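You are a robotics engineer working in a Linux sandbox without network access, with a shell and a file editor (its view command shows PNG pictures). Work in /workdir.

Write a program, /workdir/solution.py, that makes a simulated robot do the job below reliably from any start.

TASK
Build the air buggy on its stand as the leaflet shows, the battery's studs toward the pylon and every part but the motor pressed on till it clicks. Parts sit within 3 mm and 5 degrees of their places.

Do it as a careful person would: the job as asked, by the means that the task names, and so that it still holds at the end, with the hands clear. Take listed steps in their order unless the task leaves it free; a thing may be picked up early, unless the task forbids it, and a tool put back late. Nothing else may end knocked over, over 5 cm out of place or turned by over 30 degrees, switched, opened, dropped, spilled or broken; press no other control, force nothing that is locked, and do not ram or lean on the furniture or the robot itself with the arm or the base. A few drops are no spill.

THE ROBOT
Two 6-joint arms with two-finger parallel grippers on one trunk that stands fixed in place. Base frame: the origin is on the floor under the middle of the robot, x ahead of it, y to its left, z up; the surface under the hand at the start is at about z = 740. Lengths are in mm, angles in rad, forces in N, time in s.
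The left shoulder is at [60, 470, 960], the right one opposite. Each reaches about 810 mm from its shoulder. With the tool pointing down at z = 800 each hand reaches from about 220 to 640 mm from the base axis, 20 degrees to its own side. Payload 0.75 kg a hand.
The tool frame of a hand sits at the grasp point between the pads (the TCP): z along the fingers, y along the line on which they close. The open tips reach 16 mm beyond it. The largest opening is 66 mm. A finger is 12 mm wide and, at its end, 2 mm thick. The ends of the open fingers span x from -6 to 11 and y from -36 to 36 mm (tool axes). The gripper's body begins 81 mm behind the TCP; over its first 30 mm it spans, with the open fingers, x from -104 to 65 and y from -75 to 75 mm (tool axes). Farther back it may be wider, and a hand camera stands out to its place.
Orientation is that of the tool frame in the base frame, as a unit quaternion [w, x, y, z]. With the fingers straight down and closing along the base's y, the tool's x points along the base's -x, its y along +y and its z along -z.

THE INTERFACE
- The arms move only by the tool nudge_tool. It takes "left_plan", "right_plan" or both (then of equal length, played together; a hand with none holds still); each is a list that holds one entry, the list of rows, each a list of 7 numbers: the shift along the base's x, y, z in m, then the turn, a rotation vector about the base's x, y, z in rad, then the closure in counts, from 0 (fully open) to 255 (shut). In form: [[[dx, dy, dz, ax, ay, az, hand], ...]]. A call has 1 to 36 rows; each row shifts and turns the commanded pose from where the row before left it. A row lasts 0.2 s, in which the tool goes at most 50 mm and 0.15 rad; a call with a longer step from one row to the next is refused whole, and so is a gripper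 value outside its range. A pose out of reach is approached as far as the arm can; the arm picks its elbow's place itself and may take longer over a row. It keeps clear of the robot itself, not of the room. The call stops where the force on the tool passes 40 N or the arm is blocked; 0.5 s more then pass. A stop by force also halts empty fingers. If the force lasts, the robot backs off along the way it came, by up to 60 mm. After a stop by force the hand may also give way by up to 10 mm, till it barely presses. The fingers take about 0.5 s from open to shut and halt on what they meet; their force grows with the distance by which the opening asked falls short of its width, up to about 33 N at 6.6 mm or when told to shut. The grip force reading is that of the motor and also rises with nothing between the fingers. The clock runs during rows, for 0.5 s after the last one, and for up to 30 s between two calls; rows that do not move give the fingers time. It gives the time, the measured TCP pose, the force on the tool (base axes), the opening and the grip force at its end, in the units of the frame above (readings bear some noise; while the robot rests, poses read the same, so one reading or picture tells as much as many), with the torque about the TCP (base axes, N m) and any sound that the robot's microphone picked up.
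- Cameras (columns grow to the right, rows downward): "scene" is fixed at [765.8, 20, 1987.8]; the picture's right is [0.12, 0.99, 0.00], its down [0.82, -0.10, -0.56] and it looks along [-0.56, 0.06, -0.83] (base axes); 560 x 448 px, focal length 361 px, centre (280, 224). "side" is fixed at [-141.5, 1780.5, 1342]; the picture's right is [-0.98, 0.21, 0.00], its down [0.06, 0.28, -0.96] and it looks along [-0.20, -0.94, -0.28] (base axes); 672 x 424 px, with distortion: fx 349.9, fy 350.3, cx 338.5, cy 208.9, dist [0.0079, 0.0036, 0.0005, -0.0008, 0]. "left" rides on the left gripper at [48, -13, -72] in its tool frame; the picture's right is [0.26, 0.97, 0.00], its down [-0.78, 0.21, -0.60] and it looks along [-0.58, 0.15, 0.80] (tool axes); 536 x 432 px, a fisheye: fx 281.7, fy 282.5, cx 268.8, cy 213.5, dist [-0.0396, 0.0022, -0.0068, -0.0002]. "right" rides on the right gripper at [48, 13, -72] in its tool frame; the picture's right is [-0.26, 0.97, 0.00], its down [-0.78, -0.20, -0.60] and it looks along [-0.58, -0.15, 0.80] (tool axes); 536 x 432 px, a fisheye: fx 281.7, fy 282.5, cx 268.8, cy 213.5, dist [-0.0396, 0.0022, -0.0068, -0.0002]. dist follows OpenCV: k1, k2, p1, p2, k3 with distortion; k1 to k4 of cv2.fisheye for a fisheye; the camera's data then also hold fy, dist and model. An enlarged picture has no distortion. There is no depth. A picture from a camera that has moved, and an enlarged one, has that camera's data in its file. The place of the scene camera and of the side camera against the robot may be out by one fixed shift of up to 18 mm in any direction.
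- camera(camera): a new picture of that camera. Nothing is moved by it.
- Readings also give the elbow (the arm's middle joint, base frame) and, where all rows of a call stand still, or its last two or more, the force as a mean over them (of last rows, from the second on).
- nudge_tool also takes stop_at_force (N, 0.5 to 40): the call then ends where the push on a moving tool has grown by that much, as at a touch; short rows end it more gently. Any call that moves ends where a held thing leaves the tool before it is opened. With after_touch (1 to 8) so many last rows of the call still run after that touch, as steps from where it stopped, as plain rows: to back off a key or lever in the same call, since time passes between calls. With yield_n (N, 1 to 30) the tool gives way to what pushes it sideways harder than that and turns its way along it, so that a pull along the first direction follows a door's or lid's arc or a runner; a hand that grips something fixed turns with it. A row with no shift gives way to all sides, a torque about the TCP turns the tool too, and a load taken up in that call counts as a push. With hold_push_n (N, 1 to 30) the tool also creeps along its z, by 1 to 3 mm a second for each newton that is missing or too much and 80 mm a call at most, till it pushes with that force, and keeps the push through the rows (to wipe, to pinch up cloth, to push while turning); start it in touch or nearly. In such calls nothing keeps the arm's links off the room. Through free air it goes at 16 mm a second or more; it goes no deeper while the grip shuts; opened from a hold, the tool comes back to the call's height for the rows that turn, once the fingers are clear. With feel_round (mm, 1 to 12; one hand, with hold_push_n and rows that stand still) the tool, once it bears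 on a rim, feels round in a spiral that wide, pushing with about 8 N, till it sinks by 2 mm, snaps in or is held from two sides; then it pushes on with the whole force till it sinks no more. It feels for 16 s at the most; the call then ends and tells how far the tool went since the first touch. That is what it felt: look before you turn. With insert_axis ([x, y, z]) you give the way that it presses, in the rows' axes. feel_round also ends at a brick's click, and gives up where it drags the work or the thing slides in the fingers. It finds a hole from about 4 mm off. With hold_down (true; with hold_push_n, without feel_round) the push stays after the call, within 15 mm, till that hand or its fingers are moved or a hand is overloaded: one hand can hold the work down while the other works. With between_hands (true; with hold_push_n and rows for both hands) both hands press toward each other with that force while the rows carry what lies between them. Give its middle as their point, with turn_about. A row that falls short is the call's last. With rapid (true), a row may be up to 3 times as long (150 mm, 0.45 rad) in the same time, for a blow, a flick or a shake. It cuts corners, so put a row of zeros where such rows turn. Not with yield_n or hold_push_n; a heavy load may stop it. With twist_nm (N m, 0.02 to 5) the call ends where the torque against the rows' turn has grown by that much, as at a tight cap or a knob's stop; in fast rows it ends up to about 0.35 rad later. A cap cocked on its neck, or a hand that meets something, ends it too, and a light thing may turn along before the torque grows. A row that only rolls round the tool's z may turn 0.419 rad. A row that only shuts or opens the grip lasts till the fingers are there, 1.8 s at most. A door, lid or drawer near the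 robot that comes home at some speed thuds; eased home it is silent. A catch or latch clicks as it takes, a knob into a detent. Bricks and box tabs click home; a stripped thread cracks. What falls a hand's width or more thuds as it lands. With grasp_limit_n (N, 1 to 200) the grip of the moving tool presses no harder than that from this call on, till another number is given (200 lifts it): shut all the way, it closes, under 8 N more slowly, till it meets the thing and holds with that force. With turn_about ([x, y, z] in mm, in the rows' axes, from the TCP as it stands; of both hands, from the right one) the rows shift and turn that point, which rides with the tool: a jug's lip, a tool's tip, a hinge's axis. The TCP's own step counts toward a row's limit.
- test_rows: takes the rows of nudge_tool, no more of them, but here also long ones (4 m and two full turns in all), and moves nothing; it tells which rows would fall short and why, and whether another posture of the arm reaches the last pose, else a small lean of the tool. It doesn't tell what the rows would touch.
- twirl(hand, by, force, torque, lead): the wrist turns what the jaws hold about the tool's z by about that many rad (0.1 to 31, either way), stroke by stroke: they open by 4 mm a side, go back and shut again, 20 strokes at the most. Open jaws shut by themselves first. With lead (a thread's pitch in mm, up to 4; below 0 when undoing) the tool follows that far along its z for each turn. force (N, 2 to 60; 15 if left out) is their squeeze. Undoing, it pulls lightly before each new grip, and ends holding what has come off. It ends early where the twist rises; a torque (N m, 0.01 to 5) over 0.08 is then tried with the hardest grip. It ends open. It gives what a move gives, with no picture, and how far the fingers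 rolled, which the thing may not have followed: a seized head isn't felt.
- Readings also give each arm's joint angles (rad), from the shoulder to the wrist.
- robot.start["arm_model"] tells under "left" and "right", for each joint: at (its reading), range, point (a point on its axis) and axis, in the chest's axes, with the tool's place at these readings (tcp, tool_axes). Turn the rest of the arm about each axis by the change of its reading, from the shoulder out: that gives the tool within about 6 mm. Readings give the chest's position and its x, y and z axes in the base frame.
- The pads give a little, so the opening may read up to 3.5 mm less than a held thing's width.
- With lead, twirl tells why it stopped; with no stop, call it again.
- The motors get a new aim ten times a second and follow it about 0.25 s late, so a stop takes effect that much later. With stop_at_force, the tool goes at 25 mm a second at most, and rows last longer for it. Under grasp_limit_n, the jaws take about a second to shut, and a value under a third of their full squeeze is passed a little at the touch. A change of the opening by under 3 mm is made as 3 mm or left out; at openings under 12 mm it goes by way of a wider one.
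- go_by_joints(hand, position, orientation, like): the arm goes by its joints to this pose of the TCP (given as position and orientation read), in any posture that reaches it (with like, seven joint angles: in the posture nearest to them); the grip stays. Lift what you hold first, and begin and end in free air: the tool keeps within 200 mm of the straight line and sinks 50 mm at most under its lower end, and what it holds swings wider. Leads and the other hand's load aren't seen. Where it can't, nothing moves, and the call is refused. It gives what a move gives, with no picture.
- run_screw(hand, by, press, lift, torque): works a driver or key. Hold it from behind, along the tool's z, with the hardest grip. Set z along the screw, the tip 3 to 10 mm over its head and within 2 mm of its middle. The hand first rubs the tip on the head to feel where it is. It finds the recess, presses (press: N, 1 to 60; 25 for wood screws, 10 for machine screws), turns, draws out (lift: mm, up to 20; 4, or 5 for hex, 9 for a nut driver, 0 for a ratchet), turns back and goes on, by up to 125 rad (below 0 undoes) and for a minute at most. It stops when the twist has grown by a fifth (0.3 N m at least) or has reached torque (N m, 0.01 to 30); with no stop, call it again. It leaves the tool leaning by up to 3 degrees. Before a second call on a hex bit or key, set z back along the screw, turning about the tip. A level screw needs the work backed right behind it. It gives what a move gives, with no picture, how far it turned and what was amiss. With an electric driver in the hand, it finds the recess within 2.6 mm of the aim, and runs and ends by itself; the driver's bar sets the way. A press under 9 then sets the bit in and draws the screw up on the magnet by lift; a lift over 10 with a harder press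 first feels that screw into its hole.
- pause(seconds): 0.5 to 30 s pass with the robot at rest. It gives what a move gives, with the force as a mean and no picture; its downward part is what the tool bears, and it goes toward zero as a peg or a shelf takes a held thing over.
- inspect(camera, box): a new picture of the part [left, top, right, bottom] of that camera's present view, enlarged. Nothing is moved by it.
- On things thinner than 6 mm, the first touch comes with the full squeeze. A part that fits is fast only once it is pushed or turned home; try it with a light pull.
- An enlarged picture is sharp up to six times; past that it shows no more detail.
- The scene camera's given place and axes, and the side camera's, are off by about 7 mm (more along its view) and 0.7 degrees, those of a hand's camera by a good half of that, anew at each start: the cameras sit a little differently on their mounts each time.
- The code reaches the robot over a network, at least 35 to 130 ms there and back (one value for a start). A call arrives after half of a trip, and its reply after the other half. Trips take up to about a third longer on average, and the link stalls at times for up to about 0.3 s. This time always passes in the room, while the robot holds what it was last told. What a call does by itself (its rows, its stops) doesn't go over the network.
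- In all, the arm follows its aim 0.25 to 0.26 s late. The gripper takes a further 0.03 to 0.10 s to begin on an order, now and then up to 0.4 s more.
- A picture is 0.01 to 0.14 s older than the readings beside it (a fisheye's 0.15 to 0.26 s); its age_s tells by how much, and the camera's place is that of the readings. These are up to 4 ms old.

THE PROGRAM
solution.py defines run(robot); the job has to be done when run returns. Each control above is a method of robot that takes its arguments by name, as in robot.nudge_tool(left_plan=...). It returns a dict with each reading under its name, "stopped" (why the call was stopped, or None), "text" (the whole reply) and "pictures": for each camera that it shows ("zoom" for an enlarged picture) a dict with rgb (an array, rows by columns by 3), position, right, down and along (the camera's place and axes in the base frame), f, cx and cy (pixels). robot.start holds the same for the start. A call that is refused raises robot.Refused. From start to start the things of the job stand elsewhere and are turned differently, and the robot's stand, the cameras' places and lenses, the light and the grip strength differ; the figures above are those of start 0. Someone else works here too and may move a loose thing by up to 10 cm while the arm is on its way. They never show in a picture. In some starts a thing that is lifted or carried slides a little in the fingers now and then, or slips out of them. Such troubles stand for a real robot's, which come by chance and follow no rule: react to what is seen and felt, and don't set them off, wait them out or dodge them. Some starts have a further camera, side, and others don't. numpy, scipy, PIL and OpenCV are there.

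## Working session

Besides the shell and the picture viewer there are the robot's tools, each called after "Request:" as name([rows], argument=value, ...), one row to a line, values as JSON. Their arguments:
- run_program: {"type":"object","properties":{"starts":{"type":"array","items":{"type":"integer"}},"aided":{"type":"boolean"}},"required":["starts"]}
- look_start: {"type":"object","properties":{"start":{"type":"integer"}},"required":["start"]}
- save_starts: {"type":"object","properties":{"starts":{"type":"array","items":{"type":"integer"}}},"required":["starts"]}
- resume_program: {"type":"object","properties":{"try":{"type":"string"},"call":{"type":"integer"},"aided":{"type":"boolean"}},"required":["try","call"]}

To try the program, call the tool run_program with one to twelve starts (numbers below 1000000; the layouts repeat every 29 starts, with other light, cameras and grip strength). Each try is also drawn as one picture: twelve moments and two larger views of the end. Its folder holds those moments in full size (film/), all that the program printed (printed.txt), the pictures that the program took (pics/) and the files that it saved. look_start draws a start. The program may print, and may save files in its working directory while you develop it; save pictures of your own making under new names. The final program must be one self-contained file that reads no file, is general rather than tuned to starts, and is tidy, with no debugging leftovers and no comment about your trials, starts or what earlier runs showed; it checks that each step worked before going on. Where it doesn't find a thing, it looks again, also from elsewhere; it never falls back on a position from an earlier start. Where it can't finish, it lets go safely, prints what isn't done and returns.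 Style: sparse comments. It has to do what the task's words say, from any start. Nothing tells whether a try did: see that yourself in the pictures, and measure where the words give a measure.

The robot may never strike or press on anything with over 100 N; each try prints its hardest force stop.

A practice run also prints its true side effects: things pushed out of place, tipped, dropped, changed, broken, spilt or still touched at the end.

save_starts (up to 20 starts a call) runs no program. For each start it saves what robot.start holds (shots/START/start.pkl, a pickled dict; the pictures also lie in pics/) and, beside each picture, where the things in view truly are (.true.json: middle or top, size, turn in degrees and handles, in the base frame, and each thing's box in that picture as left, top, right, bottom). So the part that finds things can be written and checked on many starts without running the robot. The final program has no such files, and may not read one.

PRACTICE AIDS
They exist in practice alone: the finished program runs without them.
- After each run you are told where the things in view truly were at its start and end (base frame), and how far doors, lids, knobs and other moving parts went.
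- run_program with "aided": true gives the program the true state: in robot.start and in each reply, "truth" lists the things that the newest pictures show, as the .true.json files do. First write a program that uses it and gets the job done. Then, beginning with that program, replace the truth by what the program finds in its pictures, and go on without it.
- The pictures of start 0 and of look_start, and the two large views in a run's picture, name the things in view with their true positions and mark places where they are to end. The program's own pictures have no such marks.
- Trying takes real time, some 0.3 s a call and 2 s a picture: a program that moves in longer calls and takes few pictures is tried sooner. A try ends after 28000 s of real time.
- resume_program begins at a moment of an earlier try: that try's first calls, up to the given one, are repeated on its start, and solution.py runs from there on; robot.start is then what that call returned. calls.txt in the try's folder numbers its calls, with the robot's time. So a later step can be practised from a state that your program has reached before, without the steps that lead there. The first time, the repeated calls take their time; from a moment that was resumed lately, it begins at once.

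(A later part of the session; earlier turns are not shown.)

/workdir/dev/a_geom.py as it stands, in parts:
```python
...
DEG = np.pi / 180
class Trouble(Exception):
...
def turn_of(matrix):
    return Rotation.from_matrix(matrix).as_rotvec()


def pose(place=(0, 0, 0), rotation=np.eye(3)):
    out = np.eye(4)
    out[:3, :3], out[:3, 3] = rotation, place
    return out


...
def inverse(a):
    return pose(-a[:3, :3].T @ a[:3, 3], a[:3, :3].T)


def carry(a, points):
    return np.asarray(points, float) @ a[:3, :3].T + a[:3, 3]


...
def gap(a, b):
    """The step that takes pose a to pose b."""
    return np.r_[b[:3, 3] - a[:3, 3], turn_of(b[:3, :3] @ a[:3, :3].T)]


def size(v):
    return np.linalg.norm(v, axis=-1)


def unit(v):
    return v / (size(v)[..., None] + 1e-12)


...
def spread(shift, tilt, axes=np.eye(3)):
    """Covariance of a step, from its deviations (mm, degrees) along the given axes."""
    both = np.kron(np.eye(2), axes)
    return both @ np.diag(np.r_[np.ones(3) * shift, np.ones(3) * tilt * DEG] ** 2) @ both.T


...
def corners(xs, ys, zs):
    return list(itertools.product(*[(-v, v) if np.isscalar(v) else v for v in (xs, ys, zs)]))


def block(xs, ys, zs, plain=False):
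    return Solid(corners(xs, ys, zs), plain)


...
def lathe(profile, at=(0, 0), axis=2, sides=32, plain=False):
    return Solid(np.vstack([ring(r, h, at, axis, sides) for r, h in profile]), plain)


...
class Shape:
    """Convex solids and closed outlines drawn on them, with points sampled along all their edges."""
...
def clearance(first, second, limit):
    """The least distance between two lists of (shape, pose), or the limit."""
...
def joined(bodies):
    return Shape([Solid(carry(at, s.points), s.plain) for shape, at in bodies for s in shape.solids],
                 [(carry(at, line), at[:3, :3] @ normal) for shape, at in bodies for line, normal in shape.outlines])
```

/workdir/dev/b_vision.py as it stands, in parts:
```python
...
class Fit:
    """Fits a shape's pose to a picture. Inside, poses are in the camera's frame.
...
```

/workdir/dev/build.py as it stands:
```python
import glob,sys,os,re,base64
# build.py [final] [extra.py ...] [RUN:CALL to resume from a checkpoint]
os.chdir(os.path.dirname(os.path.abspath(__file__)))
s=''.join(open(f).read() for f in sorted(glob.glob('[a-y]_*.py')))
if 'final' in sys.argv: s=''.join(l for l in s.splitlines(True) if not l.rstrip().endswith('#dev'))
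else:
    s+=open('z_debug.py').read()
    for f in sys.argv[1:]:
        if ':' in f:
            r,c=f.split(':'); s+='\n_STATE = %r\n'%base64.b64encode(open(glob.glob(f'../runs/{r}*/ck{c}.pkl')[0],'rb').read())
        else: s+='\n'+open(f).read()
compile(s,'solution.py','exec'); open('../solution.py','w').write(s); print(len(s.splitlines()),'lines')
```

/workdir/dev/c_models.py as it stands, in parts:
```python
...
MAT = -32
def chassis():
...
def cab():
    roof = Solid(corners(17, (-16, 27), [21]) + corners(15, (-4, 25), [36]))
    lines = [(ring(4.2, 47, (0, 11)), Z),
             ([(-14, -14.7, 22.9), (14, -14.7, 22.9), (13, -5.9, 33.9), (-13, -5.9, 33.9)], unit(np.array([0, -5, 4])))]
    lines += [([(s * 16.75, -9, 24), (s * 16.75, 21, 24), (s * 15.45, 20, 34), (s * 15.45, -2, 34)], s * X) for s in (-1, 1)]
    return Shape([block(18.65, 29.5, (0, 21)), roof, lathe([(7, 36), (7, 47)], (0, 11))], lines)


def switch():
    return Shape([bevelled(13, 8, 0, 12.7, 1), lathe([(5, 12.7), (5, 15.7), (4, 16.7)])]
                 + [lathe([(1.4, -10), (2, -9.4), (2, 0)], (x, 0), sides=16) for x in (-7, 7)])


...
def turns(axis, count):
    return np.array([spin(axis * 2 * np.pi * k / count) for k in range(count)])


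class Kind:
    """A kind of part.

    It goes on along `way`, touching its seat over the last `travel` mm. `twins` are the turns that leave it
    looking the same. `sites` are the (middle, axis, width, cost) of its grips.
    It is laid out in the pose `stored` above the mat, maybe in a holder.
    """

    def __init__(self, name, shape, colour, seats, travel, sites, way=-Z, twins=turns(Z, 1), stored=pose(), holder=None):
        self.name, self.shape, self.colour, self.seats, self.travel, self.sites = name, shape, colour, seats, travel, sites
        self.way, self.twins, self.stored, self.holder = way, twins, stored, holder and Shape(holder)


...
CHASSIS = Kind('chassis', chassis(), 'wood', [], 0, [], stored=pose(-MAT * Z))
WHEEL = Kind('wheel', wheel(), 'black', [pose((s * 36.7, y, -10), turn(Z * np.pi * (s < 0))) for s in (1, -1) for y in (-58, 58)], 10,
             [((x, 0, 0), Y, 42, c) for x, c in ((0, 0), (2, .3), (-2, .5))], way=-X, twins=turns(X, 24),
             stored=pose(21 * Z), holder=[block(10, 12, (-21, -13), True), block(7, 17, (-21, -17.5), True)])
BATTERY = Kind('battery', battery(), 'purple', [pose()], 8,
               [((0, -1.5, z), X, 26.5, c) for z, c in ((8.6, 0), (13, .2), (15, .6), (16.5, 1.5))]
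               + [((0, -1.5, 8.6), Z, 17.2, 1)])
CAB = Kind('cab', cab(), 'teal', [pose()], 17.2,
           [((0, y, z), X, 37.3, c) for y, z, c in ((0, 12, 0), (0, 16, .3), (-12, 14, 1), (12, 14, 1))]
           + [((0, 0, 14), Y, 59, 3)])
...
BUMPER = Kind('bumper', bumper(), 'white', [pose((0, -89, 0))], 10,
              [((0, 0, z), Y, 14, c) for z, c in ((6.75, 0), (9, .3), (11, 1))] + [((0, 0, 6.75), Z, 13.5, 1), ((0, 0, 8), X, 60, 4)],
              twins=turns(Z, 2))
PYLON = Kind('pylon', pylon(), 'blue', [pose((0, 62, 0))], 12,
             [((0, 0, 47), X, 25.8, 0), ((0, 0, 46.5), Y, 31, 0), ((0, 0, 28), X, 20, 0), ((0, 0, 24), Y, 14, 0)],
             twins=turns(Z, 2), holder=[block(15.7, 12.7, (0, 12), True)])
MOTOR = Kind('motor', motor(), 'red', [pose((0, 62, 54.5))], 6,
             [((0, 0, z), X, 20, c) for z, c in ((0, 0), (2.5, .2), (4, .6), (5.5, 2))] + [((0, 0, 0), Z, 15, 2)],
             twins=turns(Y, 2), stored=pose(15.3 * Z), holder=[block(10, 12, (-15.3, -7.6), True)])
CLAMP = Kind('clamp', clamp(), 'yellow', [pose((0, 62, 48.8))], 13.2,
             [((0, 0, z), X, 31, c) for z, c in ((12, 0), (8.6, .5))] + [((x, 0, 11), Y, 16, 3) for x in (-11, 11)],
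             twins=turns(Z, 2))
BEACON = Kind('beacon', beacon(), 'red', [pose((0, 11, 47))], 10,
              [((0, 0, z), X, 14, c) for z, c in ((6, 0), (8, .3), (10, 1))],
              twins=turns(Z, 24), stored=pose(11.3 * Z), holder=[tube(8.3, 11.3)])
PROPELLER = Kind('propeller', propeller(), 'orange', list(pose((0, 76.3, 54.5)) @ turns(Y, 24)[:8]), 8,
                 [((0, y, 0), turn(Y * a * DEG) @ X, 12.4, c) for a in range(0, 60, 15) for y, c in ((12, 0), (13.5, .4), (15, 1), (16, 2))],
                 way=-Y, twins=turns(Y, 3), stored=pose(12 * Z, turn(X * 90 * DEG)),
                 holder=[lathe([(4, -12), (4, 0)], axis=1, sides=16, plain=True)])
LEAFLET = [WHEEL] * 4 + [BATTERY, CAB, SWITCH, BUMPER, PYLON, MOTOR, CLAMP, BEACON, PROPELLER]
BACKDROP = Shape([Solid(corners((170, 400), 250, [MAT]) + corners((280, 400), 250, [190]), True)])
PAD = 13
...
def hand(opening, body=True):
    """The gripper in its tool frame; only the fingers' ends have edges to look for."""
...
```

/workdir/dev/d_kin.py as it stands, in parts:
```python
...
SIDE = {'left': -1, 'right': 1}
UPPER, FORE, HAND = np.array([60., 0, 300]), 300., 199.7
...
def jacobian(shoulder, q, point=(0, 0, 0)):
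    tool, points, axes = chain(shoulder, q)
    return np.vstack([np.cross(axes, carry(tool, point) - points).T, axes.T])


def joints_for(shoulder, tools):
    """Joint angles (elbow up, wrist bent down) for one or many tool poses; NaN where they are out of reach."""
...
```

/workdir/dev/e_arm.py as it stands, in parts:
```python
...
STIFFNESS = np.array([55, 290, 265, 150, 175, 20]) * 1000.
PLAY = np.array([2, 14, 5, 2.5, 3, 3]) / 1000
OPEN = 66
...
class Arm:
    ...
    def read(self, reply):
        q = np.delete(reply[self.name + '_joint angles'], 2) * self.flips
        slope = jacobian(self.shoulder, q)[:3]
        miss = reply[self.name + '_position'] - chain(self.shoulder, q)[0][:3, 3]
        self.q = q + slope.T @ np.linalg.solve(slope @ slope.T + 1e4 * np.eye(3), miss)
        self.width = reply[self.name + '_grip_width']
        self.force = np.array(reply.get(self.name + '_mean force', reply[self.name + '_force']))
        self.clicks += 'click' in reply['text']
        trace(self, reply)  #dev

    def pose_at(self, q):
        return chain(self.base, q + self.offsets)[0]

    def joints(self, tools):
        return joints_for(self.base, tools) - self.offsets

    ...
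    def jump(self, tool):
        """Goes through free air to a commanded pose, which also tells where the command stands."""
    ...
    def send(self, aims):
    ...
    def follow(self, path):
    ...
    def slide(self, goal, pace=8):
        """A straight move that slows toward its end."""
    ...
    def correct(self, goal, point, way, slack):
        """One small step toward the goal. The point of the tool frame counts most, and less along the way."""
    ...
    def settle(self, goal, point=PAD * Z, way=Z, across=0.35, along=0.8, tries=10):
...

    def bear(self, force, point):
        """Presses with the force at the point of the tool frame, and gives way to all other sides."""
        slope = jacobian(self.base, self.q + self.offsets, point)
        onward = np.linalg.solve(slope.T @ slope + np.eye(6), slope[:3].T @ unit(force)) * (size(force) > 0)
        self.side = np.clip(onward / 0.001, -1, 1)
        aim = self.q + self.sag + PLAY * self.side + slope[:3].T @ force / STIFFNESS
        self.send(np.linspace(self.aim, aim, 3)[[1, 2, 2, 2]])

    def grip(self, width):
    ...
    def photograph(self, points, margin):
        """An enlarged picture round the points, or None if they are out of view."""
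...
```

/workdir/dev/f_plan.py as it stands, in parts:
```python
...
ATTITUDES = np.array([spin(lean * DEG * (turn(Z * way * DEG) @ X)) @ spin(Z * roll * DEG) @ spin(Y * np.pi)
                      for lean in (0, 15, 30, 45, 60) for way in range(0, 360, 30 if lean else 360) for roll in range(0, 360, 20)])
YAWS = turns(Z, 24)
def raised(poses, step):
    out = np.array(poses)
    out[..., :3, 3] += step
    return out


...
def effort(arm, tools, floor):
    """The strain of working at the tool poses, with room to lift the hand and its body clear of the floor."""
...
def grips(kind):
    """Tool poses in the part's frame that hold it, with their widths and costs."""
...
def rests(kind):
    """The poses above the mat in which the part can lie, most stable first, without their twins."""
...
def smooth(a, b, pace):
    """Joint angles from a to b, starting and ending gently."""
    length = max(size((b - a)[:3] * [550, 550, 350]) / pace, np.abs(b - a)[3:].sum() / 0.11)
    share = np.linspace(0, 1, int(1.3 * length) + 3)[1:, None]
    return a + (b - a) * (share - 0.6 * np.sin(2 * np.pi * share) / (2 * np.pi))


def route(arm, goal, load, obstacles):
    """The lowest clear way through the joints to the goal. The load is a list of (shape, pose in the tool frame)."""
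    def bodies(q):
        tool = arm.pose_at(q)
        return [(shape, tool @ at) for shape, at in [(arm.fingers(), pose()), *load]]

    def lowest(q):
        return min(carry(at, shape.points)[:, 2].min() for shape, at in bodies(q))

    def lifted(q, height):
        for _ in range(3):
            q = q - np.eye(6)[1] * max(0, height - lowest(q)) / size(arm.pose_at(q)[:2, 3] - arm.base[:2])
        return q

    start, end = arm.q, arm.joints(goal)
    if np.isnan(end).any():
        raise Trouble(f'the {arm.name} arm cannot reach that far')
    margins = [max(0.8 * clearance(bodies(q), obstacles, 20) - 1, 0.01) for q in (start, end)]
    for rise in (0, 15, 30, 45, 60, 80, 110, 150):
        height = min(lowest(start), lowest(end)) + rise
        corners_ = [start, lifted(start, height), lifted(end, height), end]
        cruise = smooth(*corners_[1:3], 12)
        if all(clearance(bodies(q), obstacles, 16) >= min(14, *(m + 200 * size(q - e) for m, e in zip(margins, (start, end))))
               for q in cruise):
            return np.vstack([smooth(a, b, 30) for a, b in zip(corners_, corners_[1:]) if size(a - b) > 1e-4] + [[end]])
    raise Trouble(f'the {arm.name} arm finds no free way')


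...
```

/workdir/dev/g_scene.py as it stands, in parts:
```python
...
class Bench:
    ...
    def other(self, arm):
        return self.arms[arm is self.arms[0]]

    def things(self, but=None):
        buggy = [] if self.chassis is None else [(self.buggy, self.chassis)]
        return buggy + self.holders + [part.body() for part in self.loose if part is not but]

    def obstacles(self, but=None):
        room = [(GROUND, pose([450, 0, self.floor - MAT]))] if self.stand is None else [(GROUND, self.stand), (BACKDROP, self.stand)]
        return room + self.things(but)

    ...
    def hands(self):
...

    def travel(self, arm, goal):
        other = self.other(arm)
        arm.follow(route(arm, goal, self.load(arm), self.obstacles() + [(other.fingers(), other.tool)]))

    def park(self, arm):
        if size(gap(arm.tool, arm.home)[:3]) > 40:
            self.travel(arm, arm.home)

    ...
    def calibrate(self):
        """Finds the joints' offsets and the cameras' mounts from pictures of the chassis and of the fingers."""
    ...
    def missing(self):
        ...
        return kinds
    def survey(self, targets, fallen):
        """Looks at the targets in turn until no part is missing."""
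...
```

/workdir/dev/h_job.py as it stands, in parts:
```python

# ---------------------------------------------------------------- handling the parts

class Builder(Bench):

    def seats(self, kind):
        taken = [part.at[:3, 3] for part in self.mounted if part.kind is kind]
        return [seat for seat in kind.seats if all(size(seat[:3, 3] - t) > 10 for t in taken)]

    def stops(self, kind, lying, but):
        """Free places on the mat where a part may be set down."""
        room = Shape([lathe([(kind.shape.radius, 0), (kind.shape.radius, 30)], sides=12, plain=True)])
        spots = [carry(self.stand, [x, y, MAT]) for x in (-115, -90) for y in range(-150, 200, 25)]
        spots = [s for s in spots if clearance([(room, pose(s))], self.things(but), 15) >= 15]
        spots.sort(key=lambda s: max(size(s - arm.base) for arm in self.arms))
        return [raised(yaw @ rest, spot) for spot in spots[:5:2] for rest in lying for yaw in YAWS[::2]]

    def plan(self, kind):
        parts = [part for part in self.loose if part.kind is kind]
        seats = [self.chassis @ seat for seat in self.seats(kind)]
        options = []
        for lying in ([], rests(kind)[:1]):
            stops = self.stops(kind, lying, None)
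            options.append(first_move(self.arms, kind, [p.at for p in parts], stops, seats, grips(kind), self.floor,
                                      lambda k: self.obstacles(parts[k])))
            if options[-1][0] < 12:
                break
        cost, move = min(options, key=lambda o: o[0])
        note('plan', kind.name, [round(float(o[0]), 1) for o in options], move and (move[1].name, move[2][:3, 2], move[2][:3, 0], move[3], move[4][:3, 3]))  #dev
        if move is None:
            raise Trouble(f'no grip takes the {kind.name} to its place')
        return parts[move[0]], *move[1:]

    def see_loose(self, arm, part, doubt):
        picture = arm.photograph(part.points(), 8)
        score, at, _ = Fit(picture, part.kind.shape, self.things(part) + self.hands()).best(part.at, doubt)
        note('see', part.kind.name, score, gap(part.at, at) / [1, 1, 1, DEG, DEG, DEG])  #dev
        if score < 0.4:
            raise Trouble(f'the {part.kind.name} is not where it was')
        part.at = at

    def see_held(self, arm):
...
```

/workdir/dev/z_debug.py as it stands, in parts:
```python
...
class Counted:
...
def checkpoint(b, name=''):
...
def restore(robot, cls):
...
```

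```bash
cd /workdir/dev
python - <<'E'
s=open('f_plan.py').read()
i=s.index('def route(')
s=s[:i]+'''def balls(arm, tools, width):
    """Centres and radii of balls that cover the hand and the forearm at the tool poses."""
    fingers = [(x, s * (width / 2 + y), z, r) for s in (-1, 1) for x, y, z, r in ((0, 3, 6, 10), (-2, 10, -17, 18), (-4, 18, -52, 31))]
    body = [(0, y, -103, 36) for y in (-52, -26, 0, 26, 52)] + [(-76, 0, -110, 42), (-42, 0, -110, 40), (46, 0, -94, 36), (0, 0, -150, 48)]
    fixed = np.array(fingers + body)
    centres = tools[..., None, :3, 3] + fixed[:, :3] @ np.swapaxes(tools[..., :3, :3], -1, -2)
    waist, lift = np.moveaxis(joints_for(arm.base, tools)[..., :2], -1, 0)
    out, up = UPPER[0] * np.cos(lift) + UPPER[2] * np.sin(lift), UPPER[2] * np.cos(lift) - UPPER[0] * np.sin(lift)
    elbow, wrist = arm.base + np.stack([out * np.cos(waist), out * np.sin(waist), up], -1), tools[..., :3, 3] - HAND * tools[..., :3, 2]
    return np.concatenate([centres, np.linspace(wrist, elbow, 6, axis=-2)], -2), np.r_[fixed[:, 3], [46] * 6]


def apart(first, second):
    return (size(first[0][..., None, :] - second[0]) - first[1][:, None] - second[1]).min((-1, -2))


def route(arm, goal, load, obstacles, other):
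    """The lowest clear way through the joints to the goal. The load is a list of (shape, pose in the tool frame)."""
    def bodies(q):
        tool = arm.pose_at(q)
        return [(shape, tool @ at) for shape, at in [(arm.fingers(), pose()), *load]]

    def room(q):
        return min(clearance(bodies(q), obstacles, 20), apart(balls(arm, arm.pose_at(q), arm.width), other))

    def lowest(q):
        return min(carry(at, shape.points)[:, 2].min() for shape, at in bodies(q))

    def lifted(q, height):
        for _ in range(3):
            q = q - np.eye(6)[1] * max(0, height - lowest(q)) / size(arm.pose_at(q)[:2, 3] - arm.base[:2])
        return q

    def clear(a, b):
        return all(room(q) >= min(14, *(m + 200 * size(q - e) for m, e in zip(margins, (start, end)))) for q in smooth(a, b, 12))

    start, end = arm.q, arm.joints(goal)
    if np.isnan(end).any():
        raise Trouble(f'the {arm.name} arm cannot reach that far')
    margins = [max(0.8 * room(q) - 1, 0.01) for q in (start, end)]
    for swing, rise in itertools.product((0, 0.12, 0.25), (0, 15, 30, 45, 60, 80, 110, 150)):
        height, aside = min(lowest(start), lowest(end)) + rise, np.eye(6)[0] * swing * -SIDE[arm.name]
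        posts = [lifted(q, height) for q in (start, start + aside, end + aside, end)]
        if all(clear(a, b) for a, b in zip(posts, posts[1:]) if size(a - b) > 1e-4):
            posts = [start, *posts, end]
            return np.vstack([smooth(a, b, 30) for a, b in zip(posts, posts[1:]) if size(a - b) > 1e-4] + [[end]])
    raise Trouble(f'the {arm.name} arm finds no free way')


def retreat(tool):
    return unit(Z - tool[:3, 2])


def crowding(tool, opening, obstacles, least=0.8):
    room = min(clearance([(hand(min(opening, OPEN)), raised(tool, back * retreat(tool)))], obstacles, 5 + back / 5) - back / 5
               for back in (0, 12))
    return np.inf if room < least else ((5 - room) / 2.5) ** 2


class Steadying:
    """The poses in which an arm can bear down with its shut fingers on one of the spots, and their costs."""

    def __init__(self, arm, spots, costs, floor, obstacles):
        tips = np.array(corners(4.9, 2, [16])) @ np.swapaxes(ATTITUDES[:, :3, :3], 1, 2)
        reach = np.c_[tips[..., :2].mean(1), tips[..., 2].min(1)]
        tools = np.concatenate([raised(ATTITUDES, spot - reach) for spot in spots])
        cost = 0.4 * effort(arm, tools, floor) + np.repeat(costs, len(ATTITUDES))
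        order = np.argsort(cost)[:min(1200, np.isfinite(cost).sum())]
        self.tools, self.cost, self.obstacles, self.checked = tools[order], cost[order], obstacles, set()
        self.balls = balls(arm, self.tools, 0)

    def beside(self, other):
        """The cost and the tool pose of the best of them that keeps clear of the other arm's balls."""
        room = apart(self.balls, other)
        crowded = np.where(room < 8, np.inf, ((40 - room).clip(0) / 16) ** 2)
        while np.isfinite(self.cost + crowded).any():
            k = (self.cost + crowded).argmin()
            if k in self.checked:
                return self.cost[k] + crowded[k], self.tools[k]
            self.checked.add(k)
            self.cost[k] += crowding(raised(self.tools[k], 6 * Z), 0, self.obstacles, 3)
        return np.inf, None


def first_move(arms, kind, starts, stops, seats, floor, hindrance, held=None):
    """The cheapest chain of grips that takes a part from one of the starts, by way of stops, to one of the seats.

    hindrance(arm, tool, width, start, seat) is the cost of what lies round a hand; held is the (arm, grip, width)
    that has the part already. Returns the chain's cost and its first move: the start, the arm, the tool's pose
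    and opening there, the part's next pose, and whether that is a seat.
    """
    frames, widths, costs = grips(kind)
    if held:
        frames, widths, costs = np.r_[frames, [held[1]]], np.r_[widths, held[2]], np.r_[costs, 0]
    places = np.array([*starts, *stops, *seats])
    tools = places[:, None, None] @ (kind.twins @ frames[:, None])
    table, checked = np.array([effort(arm, tools, floor) for arm in arms]), set()
    if held:
        table[:, 0] = np.inf
        table[arms.index(held[0]), 0, -1, 0] = 0
        checked.add((arms.index(held[0]), 0, len(frames) - 1, 0))
    least = table.min(3)
    toll = np.r_[[np.inf] * len(starts), [6] * len(stops), [0] * len(seats)]
    seated = np.arange(len(places)) >= len(places) - len(seats)
    while True:
        value = np.where(seated, 0, np.inf)
        for _ in range(4 if len(stops) else 1):
            onward = least + (value + toll)[:, None]
            total = least + (costs + onward.min(1))[:, None]
            value = np.where(seated, 0, total.min((0, 2)))
        start = here = value[:len(starts)].argmin()
        if not np.isfinite(value[start]):
            return np.inf, None
        moves, known = [], len(checked)
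        while not seated[here] and len(moves) < 4:
            a, g = np.unravel_index(total[:, here].argmin(), total[:, here].shape)
            there = onward[a, :, g].argmin()
            ends = [(a, p, g, table[a, p, g].argmin()) for p in (here, there)]
            moves.append((start, arms[a], tools[ends[0][1:]], widths[g], places[there] @ kind.twins[ends[1][3]], seated[there]))
            for end in set(ends) - checked:
                p = end[1]
                checked.add(end)
                table[end] += hindrance(arms[a], tools[end[1:]], widths[g], p if p < len(starts) else start, places[p] if seated[p] else None)
                least[a, p, g] = table[a, p, g].min()
            here = there
        if len(checked) == known:
            note('chain', [(m[1].name, np.round(np.arccos(-m[2][2, 2]) / DEG), m[3], m[4][:3, 3].round()) for m in moves], known)  #dev
            return value[start], moves[0]
'''
open('f_plan.py','w').write(s)

s=open('g_scene.py').read()
s=s.replace("arm.follow(route(arm, goal, self.load(arm), self.obstacles() + [(other.fingers(), other.tool)]))","arm.follow(route(arm, goal, self.load(arm), self.obstacles(), balls(other, other.tool, other.width)))")
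open('g_scene.py','w').write(s)

s=open('e_arm.py').read()
s=s.replace("self.clicks += 'click' in reply['text']","self.clicks += any(word in reply['text'].partition('heard:')[2] for word in ('snap', 'click'))")
s=s.replace('''    def bear(self, force, point):
        """Presses with the force at the point of the tool frame, and gives way to all other sides."""
        slope = jacobian(self.base, self.q + self.offsets, point)
        onward = np.linalg.solve(slope.T @ slope + np.eye(6), slope[:3].T @ unit(force)) * (size(force) > 0)
        self.side = np.clip(onward / 0.001, -1, 1)
        aim = self.q + self.sag + PLAY * self.side + slope[:3].T @ force / STIFFNESS
        self.send(np.linspace(self.aim, aim, 3)[[1, 2, 2, 2]])
''','''    def bear(self, force, point, goal):
        """Presses with the force at the point of the tool frame, keeps the goal's attitude and gives way sideways."""
        slope = jacobian(self.base, self.q + self.offsets, point)
        back = np.linalg.pinv(slope, 1e-5)
        self.side = np.clip(back[:, :3] @ unit(force) / 0.001, -1, 1)
        upright = back[:, 3:] @ np.clip(gap(self.tool, goal)[3:], -DEG, DEG) * 0.7
        aim = self.q + upright + self.sag + PLAY * self.side + slope[:3].T @ force / STIFFNESS
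        steps = int(size(slope[:3] @ (aim - self.aim)) / 8) + 2
        self.send([*np.linspace(self.aim, aim, steps + 1)[1:], aim])
''')
open('e_arm.py','w').write(s)

s=open('c_models.py').read()
s=s.replace('''    It goes on along `way`, touching its seat over the last `travel` mm. `twins` are the turns that leave it
    looking the same. `sites` are the (middle, axis, width, cost) of its grips.
    It is laid out in the pose `stored` above the mat, maybe in a holder.
    """

    def __init__(self, name, shape, colour, seats, travel, sites, way=-Z, twins=turns(Z, 1), stored=pose(), holder=None):
        self.name, self.shape, self.colour, self.seats, self.travel, self.sites = name, shape, colour, seats, travel, sites
        self.way, self.twins, self.stored, self.holder = way, twins, stored, holder and Shape(holder)
''','''    It goes on along `way` and is guided over the last `travel` mm, while the other hand bears down on the work
    with the force `steady`. `twins` are the turns that leave it looking the same. `sites` are the
    (middle, axis, width, cost) of its grips. It is laid out in the pose `stored` above the mat, maybe in a holder.
    """

    def __init__(self, name, shape, colour, seats, travel, sites, way=-Z, twins=turns(Z, 1), stored=pose(), holder=None, steady=0):
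        self.name, self.shape, self.colour, self.seats, self.travel, self.sites = name, shape, colour, seats, travel, sites
        self.way, self.twins, self.stored, self.holder, self.steady = way, twins, stored, holder and Shape(holder), steady
''')
s=s.replace("block(7, 17, (-21, -17.5), True)])","block(7, 17, (-21, -17.5), True)], steady=20)")
s=s.replace("[pose()], 17.2,","[pose()], 8,").replace("[pose((0, 62, 48.8))], 13.2,","[pose((0, 62, 48.8))], 4.2,")
s=s.replace("for x in (-7, 7)])\nBUMPER","for x in (-7, 7)], steady=10)\nBUMPER")
s=s.replace("((0, 0, 8), X, 60, 4)],\n              twins=turns(Z, 2))","((0, 0, 8), X, 60, 4)],\n              twins=turns(Z, 2), steady=22)")
s=s.replace("(0, 12), True)])\nMOTOR","(0, 12), True)], steady=14)\nMOTOR")
s=s.replace("for x in (-11, 11)],\n             twins=turns(Z, 2))","for x in (-11, 11)],\n             twins=turns(Z, 2), steady=14)")
s=s.replace("sides=16, plain=True)])\nLEAFLET","sides=16, plain=True)], steady=22)\nLEAFLET")
s=s.replace("CLAMP, BEACON, PROPELLER]","CLAMP, PROPELLER, BEACON]")
open('c_models.py','w').write(s)

open('h_job.py','w').write('''

# ---------------------------------------------------------------- handling the parts

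TIP = 16 * Z


class Builder(Bench):

    def seats(self, kind):
        taken = [part.at[:3, 3] for part in self.mounted if part.kind is kind]
        return [seat for seat in kind.seats if all(size(seat[:3, 3] - t) > 10 for t in taken)]

    def free_spots(self, spots, radius):
        room = Shape([lathe([(radius, 0), (radius, 30)], sides=12, plain=True)])
        return [s for s in carry(self.stand, spots) if clearance([(room, pose(s))], self.things(), 15) >= 15]

    def stops(self, kind, lying):
        """Poses on the mat, within both arms' reach, in which a part may be set down."""
        spots = self.free_spots(corners((-115, -90), range(-150, 200, 25), [MAT]), kind.shape.radius)
        spots.sort(key=lambda s: max(size(s - arm.base) for arm in self.arms))
        return [raised(yaw @ rest, spot) for spot in spots[:5:2] for rest in lying for yaw in YAWS[::2]]

    def steadying(self, arm, kind, seat):
        """How the arm can hold the work: by the board, in line with a wheel's push, or else by the cab."""
        if kind is WHEEL:
            line = (inverse(self.stand) @ seat)[1, 3]
            spots = self.free_spots(corners((-125, -95, 100), line + np.arange(-90, 91, 30), [MAT]), 5)
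            costs = ((carry(inverse(self.stand), spots)[:, 1] - line) / 45) ** 2
        else:
            spots, costs = [carry(self.chassis, BEACON.seats[0][:3, 3])], [0]
        return Steadying(arm, spots, costs, self.floor, self.obstacles())

    def plan(self, kind):
        holder = next((arm for arm in self.arms if self.held[arm]), None)
        parts = [self.held[holder]] if holder else [part for part in self.loose if part.kind is kind]
        held = holder and (holder, inverse(parts[0].at), holder.width + 1)
        helpers = {}

        def hindrance(arm, tool, width, start, seat):
            cost = crowding(tool, width + 8, self.obstacles(parts[start]), 0 if holder else 0.8)
            if seat is not None and kind.steady and np.isfinite(cost):
                key = arm, round(seat[1, 3])
                if key not in helpers:
                    helpers[key] = self.steadying(self.other(arm), kind, seat)
                cost += helpers[key].beside(balls(arm, tool, width + 8))[0]
            return cost

        starts = [holder.tool @ p.at if holder else p.at for p in parts]
        seats = [self.chassis @ seat for seat in self.seats(kind)]
        upright = [rest for rest in rests(kind) if (kind.twins[:, :3, :3] @ rest[2, :3] @ kind.stored[2, :3]).max() > 0.95]
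        best = np.inf, None
        for lying, enough in (([], 11), (upright, 40), (rests(kind)[:3], np.inf)):
            best = min(best, first_move(self.arms, kind, starts, self.stops(kind, lying), seats, self.floor, hindrance, held), key=lambda o: o[0])
            if best[0] < enough:
                note('plan', kind.name, float(best[0]))  #dev
                return parts[best[1][0]], *best[1][1:]
        raise Trouble(f'no grip takes the {kind.name} to its place')

    def see_loose(self, arm, part, doubt):
        picture = arm.photograph(part.points(), 8)
        score, at, _ = Fit(picture, part.kind.shape, self.things(part) + self.hands()).best(part.at, doubt)
        note('see', part.kind.name, score, gap(part.at, at) / [1, 1, 1, DEG, DEG, DEG])  #dev
        if score < 0.4:
            raise Trouble(f'the {part.kind.name} is not where it was')
        part.at = at

    def see_held(self, arm):
        part, tool = self.held[arm], arm.tool
        picture = arm.photograph(carry(tool, part.points()), 6)
        screens = [(a.fingers(False), a.tool) for a in self.arms] + [(self.buggy, self.chassis)]
        score, at, covariance = Fit(picture, part.kind.shape, screens).best(
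            tool @ part.at, spread((1.5, 0.5, 1.5), (1.5, 4, 1.5), tool[:3, :3]), 10)
        note('held', part.kind.name, score, gap(part.at, inverse(tool) @ at) / [1, 1, 1, DEG, DEG, DEG], np.sqrt(np.diag(covariance)) / [1, 1, 1, DEG, DEG, DEG], arm.width)  #dev
        part.at = inverse(tool) @ at

    def see_buggy(self, arm, near):
        points = carry(self.chassis, self.buggy.at)
        picture = arm.photograph(points[size(points - near) < 85], 3)
        score, at, covariance = Fit(picture, self.buggy, self.hands()).best(self.chassis, spread((1.5, 1.5, 0.7), (0.7, 0.5, 1.2)), 8)
        note('buggy', score, gap(self.stand, at) / [1, 1, 1, DEG, DEG, DEG], np.sqrt(np.diag(covariance)) / [1, 1, 1, DEG, DEG, DEG])  #dev
        self.chassis = at

    def pick(self, part, arm, tool, width):
        grip = inverse(part.at) @ tool
        self.park(self.other(arm))
        arm.grip(width + 24)
        self.travel(arm, raised(tool, 40 * retreat(tool)))
        self.see_loose(arm, part, spread((2.5, 2.5, 1.5), (1.5, 1.5, 3)))
        arm.grip(width + 8)
        tool = part.at @ grip
        arm.slide(raised(tool, 14 * retreat(tool)))
        arm.settle(raised(tool, 14 * retreat(tool)), across=1.2, along=3, way=retreat(tool))
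        arm.slide(raised(tool, 1.5 * retreat(tool)), 3)
        arm.settle(tool, across=0.6, along=0.7)
        note('at grip', arm.miss(tool, PAD * Z) / [1, 1, 1, DEG, DEG, DEG])  #dev
        arm.grip(0)
        note('shut', arm.width, width)  #dev
        self.loose.remove(part)
        part.at, self.held[arm] = inverse(arm.tool) @ part.at, part
        start = arm.tool
        arm.slide(raised(start, 14 * Z), 3)
        note('lifted', arm.miss(raised(start, 14 * Z), PAD * Z), arm.force)  #dev
        arm.slide(raised(start, 26 * Z))
        self.see_held(arm)

    def let_go(self, arm):
        arm.grip(arm.width + 9)
        self.held[arm] = None
        self.withdraw(arm)

    def withdraw(self, arm):
        tool = arm.tool
        arm.slide(raised(tool, 12 * retreat(tool)), 4)
        arm.slide(raised(tool, 40 * retreat(tool)))

    def set_down(self, arm, place):
        part = self.held[arm]
        self.travel(arm, raised(place @ inverse(part.at), 14 * Z))
        self.see_held(arm)
        goal = place @ inverse(part.at)
        arm.slide(raised(goal, 2.5 * Z), 3)
        arm.settle(raised(goal, -0.3 * Z), across=2, along=0.5, tries=4)
        note('down', arm.miss(goal, PAD * Z) / [1, 1, 1, DEG, DEG, DEG], arm.force)  #dev
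        part.at = raised(place, (arm.tool @ part.at - place)[:3, 3] * [1, 1, 0])
        self.let_go(arm)
        self.loose.append(part)

    def steady(self, helper, kind, seat, beside):
        tool = self.steadying(helper, kind, seat).beside(beside)[1]
        if tool is None:
            raise Trouble(f'the {helper.name} hand has no room to hold the work')
        helper.grip(0)
        self.travel(helper, raised(tool, 6 * Z + 25 * retreat(tool)))
        helper.slide(raised(tool, 5 * Z), 5)
        helper.settle(raised(tool, 2.5 * Z), TIP, across=1, along=1.5)
        helper.settle(raised(tool, -1.5 * Z), TIP, across=2, along=1, tries=2)
        for force in (6, kind.steady):
            helper.bear(-force * Z, TIP, tool)
        note('steady', helper.name, np.arccos(-tool[2, 2]) / DEG, helper.miss(tool, TIP) / [1, 1, 1, DEG, DEG, DEG], helper.force)  #dev

    def mount(self, arm, place):
        part, kind, helper = self.held[arm], self.held[arm].kind, self.other(arm)
        seat, way = inverse(self.chassis) @ place, place[:3, :3] @ kind.way

        def goal(short):
            return self.chassis @ seat @ pose(-short * kind.way) @ inverse(part.at)

        def nose():
            return carry(part.at, kind.way * (kind.shape.points @ kind.way).max())

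        def short():
            return arm.miss(goal(0), nose())[:3] @ way

        def state():  #dev
            miss = arm.miss(goal(0), nose())  #dev
            return miss[:3] @ way, miss[:3] - (miss[:3] @ way) * way, miss[3:] / DEG, arm.force  #dev

        self.park(helper)
        self.travel(arm, raised(goal(kind.travel + (18 if kind in (CAB, CLAMP) else 9)), 6 * Z * (kind.way[2] == 0)))
        self.see_buggy(arm, place[:3, 3])
        self.see_held(arm)
        arm.slide(goal(kind.travel + 4.5), 3)
        if kind.steady:
            self.steady(helper, kind, place, balls(arm, goal(0), arm.width + 8))
        self.see_buggy(arm, place[:3, 3])
        self.see_held(arm)
        checkpoint(self, 'hover')  #dev
        clicks = arm.clicks
        arm.settle(goal(kind.travel + 1.5), nose(), way, across=0.5, along=1.2)
        note('hover', *state())  #dev
        stalls = 0
        while stalls < 3 and short() > (1 if kind is MOTOR else kind.travel - 3.5):
            before = short()
            arm.correct(goal(before - 1.8), nose(), way, 1)
            note('in', *state())  #dev
            stalls += before - short() < 0.3
        self.see_held(arm)  #dev
        for force in range(3, 31, 3) if kind is not MOTOR else ():
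            arm.bear(force * way, carry(part.at, kind.shape.middle), goal(0))
            note('bear', force, *state())  #dev
            if arm.clicks > clicks or short() < -6 or short() > 4 and force > 8:
                break
        arm.bear(0 * way, nose(), goal(0))
        self.see_buggy(arm, place[:3, 3])  #dev
        self.see_held(arm)  #dev
        note('seated', arm.clicks - clicks, *state())  #dev
        self.let_go(arm)
        if kind.steady:
            helper.bear(0 * Z, TIP, helper.tool)
            self.withdraw(helper)
        part.at = seat
        self.mounted.append(part)
        self.buggy = joined([(CHASSIS.shape, pose())] + [p.body() for p in self.mounted])

    def fit(self, kind):
        for _ in range(8):
            part, arm, tool, width, place, seated = self.plan(kind)
            if not self.held[arm]:
                self.pick(part, arm, tool, width)
            elif seated:
                return self.mount(arm, place)
            else:
                self.set_down(arm, place)
        raise Trouble(f'the {kind.name} does not get to its place')


def start(robot):
    b = Builder(robot)
    for arm in b.arms:
        arm.jump(arm.home)
    b.calibrate()
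    for a in b.arms: note(a.name, a.offsets * 1e3, a.base, a.mount[:3, 3], a.sag * 1e3)
    note(b.chassis[:3, 3], turn_of(b.chassis[:3, :3]) / DEG)
    b.survey([carry(b.stand, [x, y, MAT]) for y, x in ((210, -60), (210, 60), (-200, -60), (-200, 60), (-130, 0), (130, 0))], False)
    note([k.name for k in b.missing()])
    return b


def run(robot):
    robot = Counted(robot)
    b = restore(robot, Builder) if _STATE else start(robot)
    try:
        for kind in LEAFLET[len(b.mounted):]:
            checkpoint(b, kind.name)
            b.fit(kind)
        checkpoint(b, 'end')
    except Trouble as t:
        note('TROUBLE', t)
''')
E
cat > offline.py <<'E'
# offline planning test: python offline.py dx dy
import sys,os,glob,base64,time,pickle
os.chdir('/tmp')
src=''.join(open(f).read() for f in sorted(glob.glob('/workdir/dev/[a-y]_*.py')))+open('/workdir/dev/z_debug.py').read()
exec(compile(src,'sol','exec'))
def note(*a): print('   ',*a)
def load(ck,dx=0,dy=0):
    global _STATE
    _STATE=base64.b64encode(open(glob.glob(f'/workdir/runs/{ck.split(":")[0]}*/ck{ck.split(":")[1]}.pkl')[0],'rb').read())
    b=restore(None,Builder); d=np.array([dx,dy,0.])
    b.chassis=raised(b.chassis,d); b.stand=raised(b.stand,d); b.holders=[(s,raised(a,d)) for s,a in b.holders]
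    for p in b.loose: p.at=raised(p.at,d)
    return b
if __name__=='__main__':
  for dx,dy in eval(sys.argv[1]):
    b=load('014:133',dx,dy); print('layout',dx,dy)
    for kind in LEAFLET:
        t=time.time(); out=[]
        note=lambda *a: out.append(a)
        try: part,arm,tool,width,place,seated=b.plan(kind)
        except Trouble as e: print(kind.name,e); part=next(p for p in b.loose if p.kind is kind); seated=False
        ch=[o for o in out if o[0]=='chain']
        print(' ',kind.name,round(out[-1][2],1) if out and out[-1][0]=='plan' else None,[(m[0],int(m[1]),float(m[2]),m[3].astype(int).tolist()) for m in ch[-1][1]] if ch else None,ch and ch[-1][2],f'{time.time()-t:.1f}s')
        last=ch[-1][1][-1][3] if ch else b.chassis[:3,3]
        seat=min(b.seats(kind),key=lambda s:size((b.chassis@s)[:3,3]-last))
        b.loose.remove(part); part.at=seat; b.mounted.append(part); b.buggy=joined([(CHASSIS.shape, pose())] + [p.body() for p in b.mounted])
E
python build.py && python offline.py "[(0,0),(100,-150)]"
```

```text
1442 lines
layout 0 0
  wheel 0.8 [('left', 10, 42.0, [471, 81, 788])] 486 2.1s
  wheel 4.3 [('left', 0, 42.0, [397, 81, 788])] 922 2.5s
  wheel 7.0 [('left', 0, 42.0, [319, 23, 787]), ('right', 15, 42.0, [471, -35, 788])] 926 3.1s
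  wheel 9.6 [('left', 10, 42.0, [319, 23, 787]), ('right', 15, 42.0, [397, -35, 788])] 801 2.9s
  battery 2.7 [('right', 20, 26.5, [434, 23, 798])] 46 0.3s
  cab 0.2 [('left', 10, 37.3, [434, 23, 798])] 2 0.2s
  switch 1.0 [('right', 20, 26.0, [434, -31, 809])] 128 1.0s
  bumper 0.8 [('right', 0, 14.0, [434, -66, 798])] 66 0.6s
  pylon 6.7 [('right', 10, 31.0, [319, -2, 766]), ('left', 20, 25.8, [434, 85, 798])] 99 0.8s
  motor 4.2 [('right', 40, 20.0, [434, 85, 853])] 56 0.3s
  clamp 6.6 [('right', 1, 31.0, [319, -2, 766]), ('left', 20, 31.0, [434, 85, 847])] 80 0.8s
  propeller 7.1 [('right', 9, 12.4, [319, 48, 764]), ('left', 40, 12.4, [434, 100, 852])] 21 0.9s
  beacon 1.4 [('right', 20, 14.0, [434, 34, 845])] 456 1.2s
layout 100 -150
  wheel 5.6 [('right', 30, 42.0, [571, -185, 788])] 812 2.7s
  wheel 8.2 [('left', 20, 42.0, [497, -69, 788])] 384 1.7s
  wheel 11.3 [('left', 18, 42.0, [419, -27, 787]), ('right', 11, 42.0, [497, -185, 788])] 667 2.6s
wheel no grip takes the wheel to its place
  wheel None None [] 2.0s
  battery 1.8 [('right', 10, 26.5, [534, -127, 798])] 52 0.2s
  cab 9.9 [('left', 40, 59.0, [419, -27, 766]), ('right', 20, 37.3, [534, -127, 798])] 4 0.1s
switch no grip takes the switch to its place
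  switch None None [] 3.3s
bumper no grip takes the bumper to its place
  bumper None None [] 2.1s
pylon no grip takes the pylon to its place
  pylon None None [] 0.9s
  motor 3.8 [('right', 40, 20.0, [534, -65, 853])] 96 0.3s
clamp no grip takes the clamp to its place
  clamp None None [] 1.3s
  propeller 7.2 [('right', 9, 12.4, [419, -27, 764]), ('left', 40, 12.4, [534, -50, 852])] 36 0.3s
  beacon 0.9 [('right', 20, 14.0, [534, -116, 845])] 436 1.2s
```

```bash
cd /workdir && python - <<'E'
import json,glob,collections
L=collections.defaultdict(list)
for s in range(29):
    f=(glob.glob(f'shots/{s}/pics/*scene*.true.json')+glob.glob(f'shots/{s}/*scene*.true.json'))[0]
    T=json.load(open(f))['things']; t=[x for x in T if x['name']=='buggy chassis'][0]
    L[(t['centre'][0]-430,t['centre'][1]-18,t['centre'][2]-795,t['yaw'])].append(s)
for k in sorted(L): print(k,L[k])
for x in json.load(open(glob.glob('shots/0/pics/*scene*.true.json')[0]))['things']: print(x['name'],x['centre'],x['size'],x.get('foot_top_z'))
E
```

```text
Traceback (most recent call last):
  File "<stdin>", line 5, in <module>
IndexError: list index out of range
```

```bash
cd /workdir && python - <<'E'
import json,glob,collections
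L=collections.defaultdict(list)
ref={x['name']:x['centre'] for x in json.load(open(glob.glob('shots/0/pics/*scene*.true.json')[0]))['things']}
for s in range(29):
    T=sum((json.load(open(f))['things'] for f in glob.glob(f'shots/{s}/pics/*.true.json')),[])
    t=[x for x in T if x['name'] in('buggy chassis','buggy cab','motor pylon','buggy propeller')][0]; r=ref[t['name']]
    L[tuple(int(t['centre'][i]-r[i]) for i in range(3))+(t['yaw'],)].append(s)
for k in sorted(L): print(k,L[k])
for x in json.load(open(glob.glob('shots/0/pics/*scene*.true.json')[0]))['things']: print(x['name'],x['centre'],x['size'],x.get('foot_top_z'))
E
```

```text
(0, -150, 0, -90.0) [2, 5, 28]
(0, -100, 0, -90.0) [6, 13, 16, 19, 23, 26]
(0, -50, 0, -90.0) [1, 10, 11, 27]
(0, 0, 0, -90.0) [0, 7, 9, 12, 21, 22]
(0, 50, 0, -90.0) [4, 14, 15, 24]
(50, -150, 0, -90.0) [17, 18]
(50, -50, 0, -90.0) [20]
(50, 0, 0, -90.0) [3, 25]
(100, -150, 0, -90.0) [8]
buggy motor [450.0, -130.0, 780.0] [20.0, 15.0, 34.0] [773.0, 788.0]
buggy wheel [335.0, 277.0, 786.0] [42.0, 42.0, 13.0] [763.0, 809.0]
buggy wheel [335.0, 201.0, 786.0] [42.0, 42.0, 13.0] [763.0, 809.0]
buggy wheel [397.0, 277.0, 786.0] [42.0, 42.0, 13.0] [763.0, 809.0]
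buggy wheel [397.0, 201.0, 786.0] [42.0, 42.0, 13.0] [763.0, 809.0]
motor pylon [520.0, -140.0, 791.0] [31.0, 26.0, 53.0] [765.0, 818.0]
motor clamp [450.0, -215.0, 773.0] [16.0, 31.0, 17.0] [765.0, 782.0]
buggy propeller [520.0, -220.0, 785.0] [48.0, 53.0, 16.0] [777.0, 793.0]
purple block battery [375.0, -145.0, 774.0] [48.0, 26.0, 17.0] [765.0, 782.0]
buggy cab [500.0, 240.0, 788.0] [59.0, 37.0, 47.0] [765.0, 812.0]
roof beacon [385.0, -225.0, 783.0] [14.0, 14.0, 32.0] [766.0, 799.0]
buggy switch [315.0, -140.0, 780.0] [16.0, 26.0, 27.0] [766.0, 793.0]
buggy bumper [320.0, -215.0, 772.0] [14.0, 60.0, 14.0] [765.0, 779.0]Traceback (most recent call last):
  File "<stdin>", line 9, in <module>
KeyError: 'size'
```

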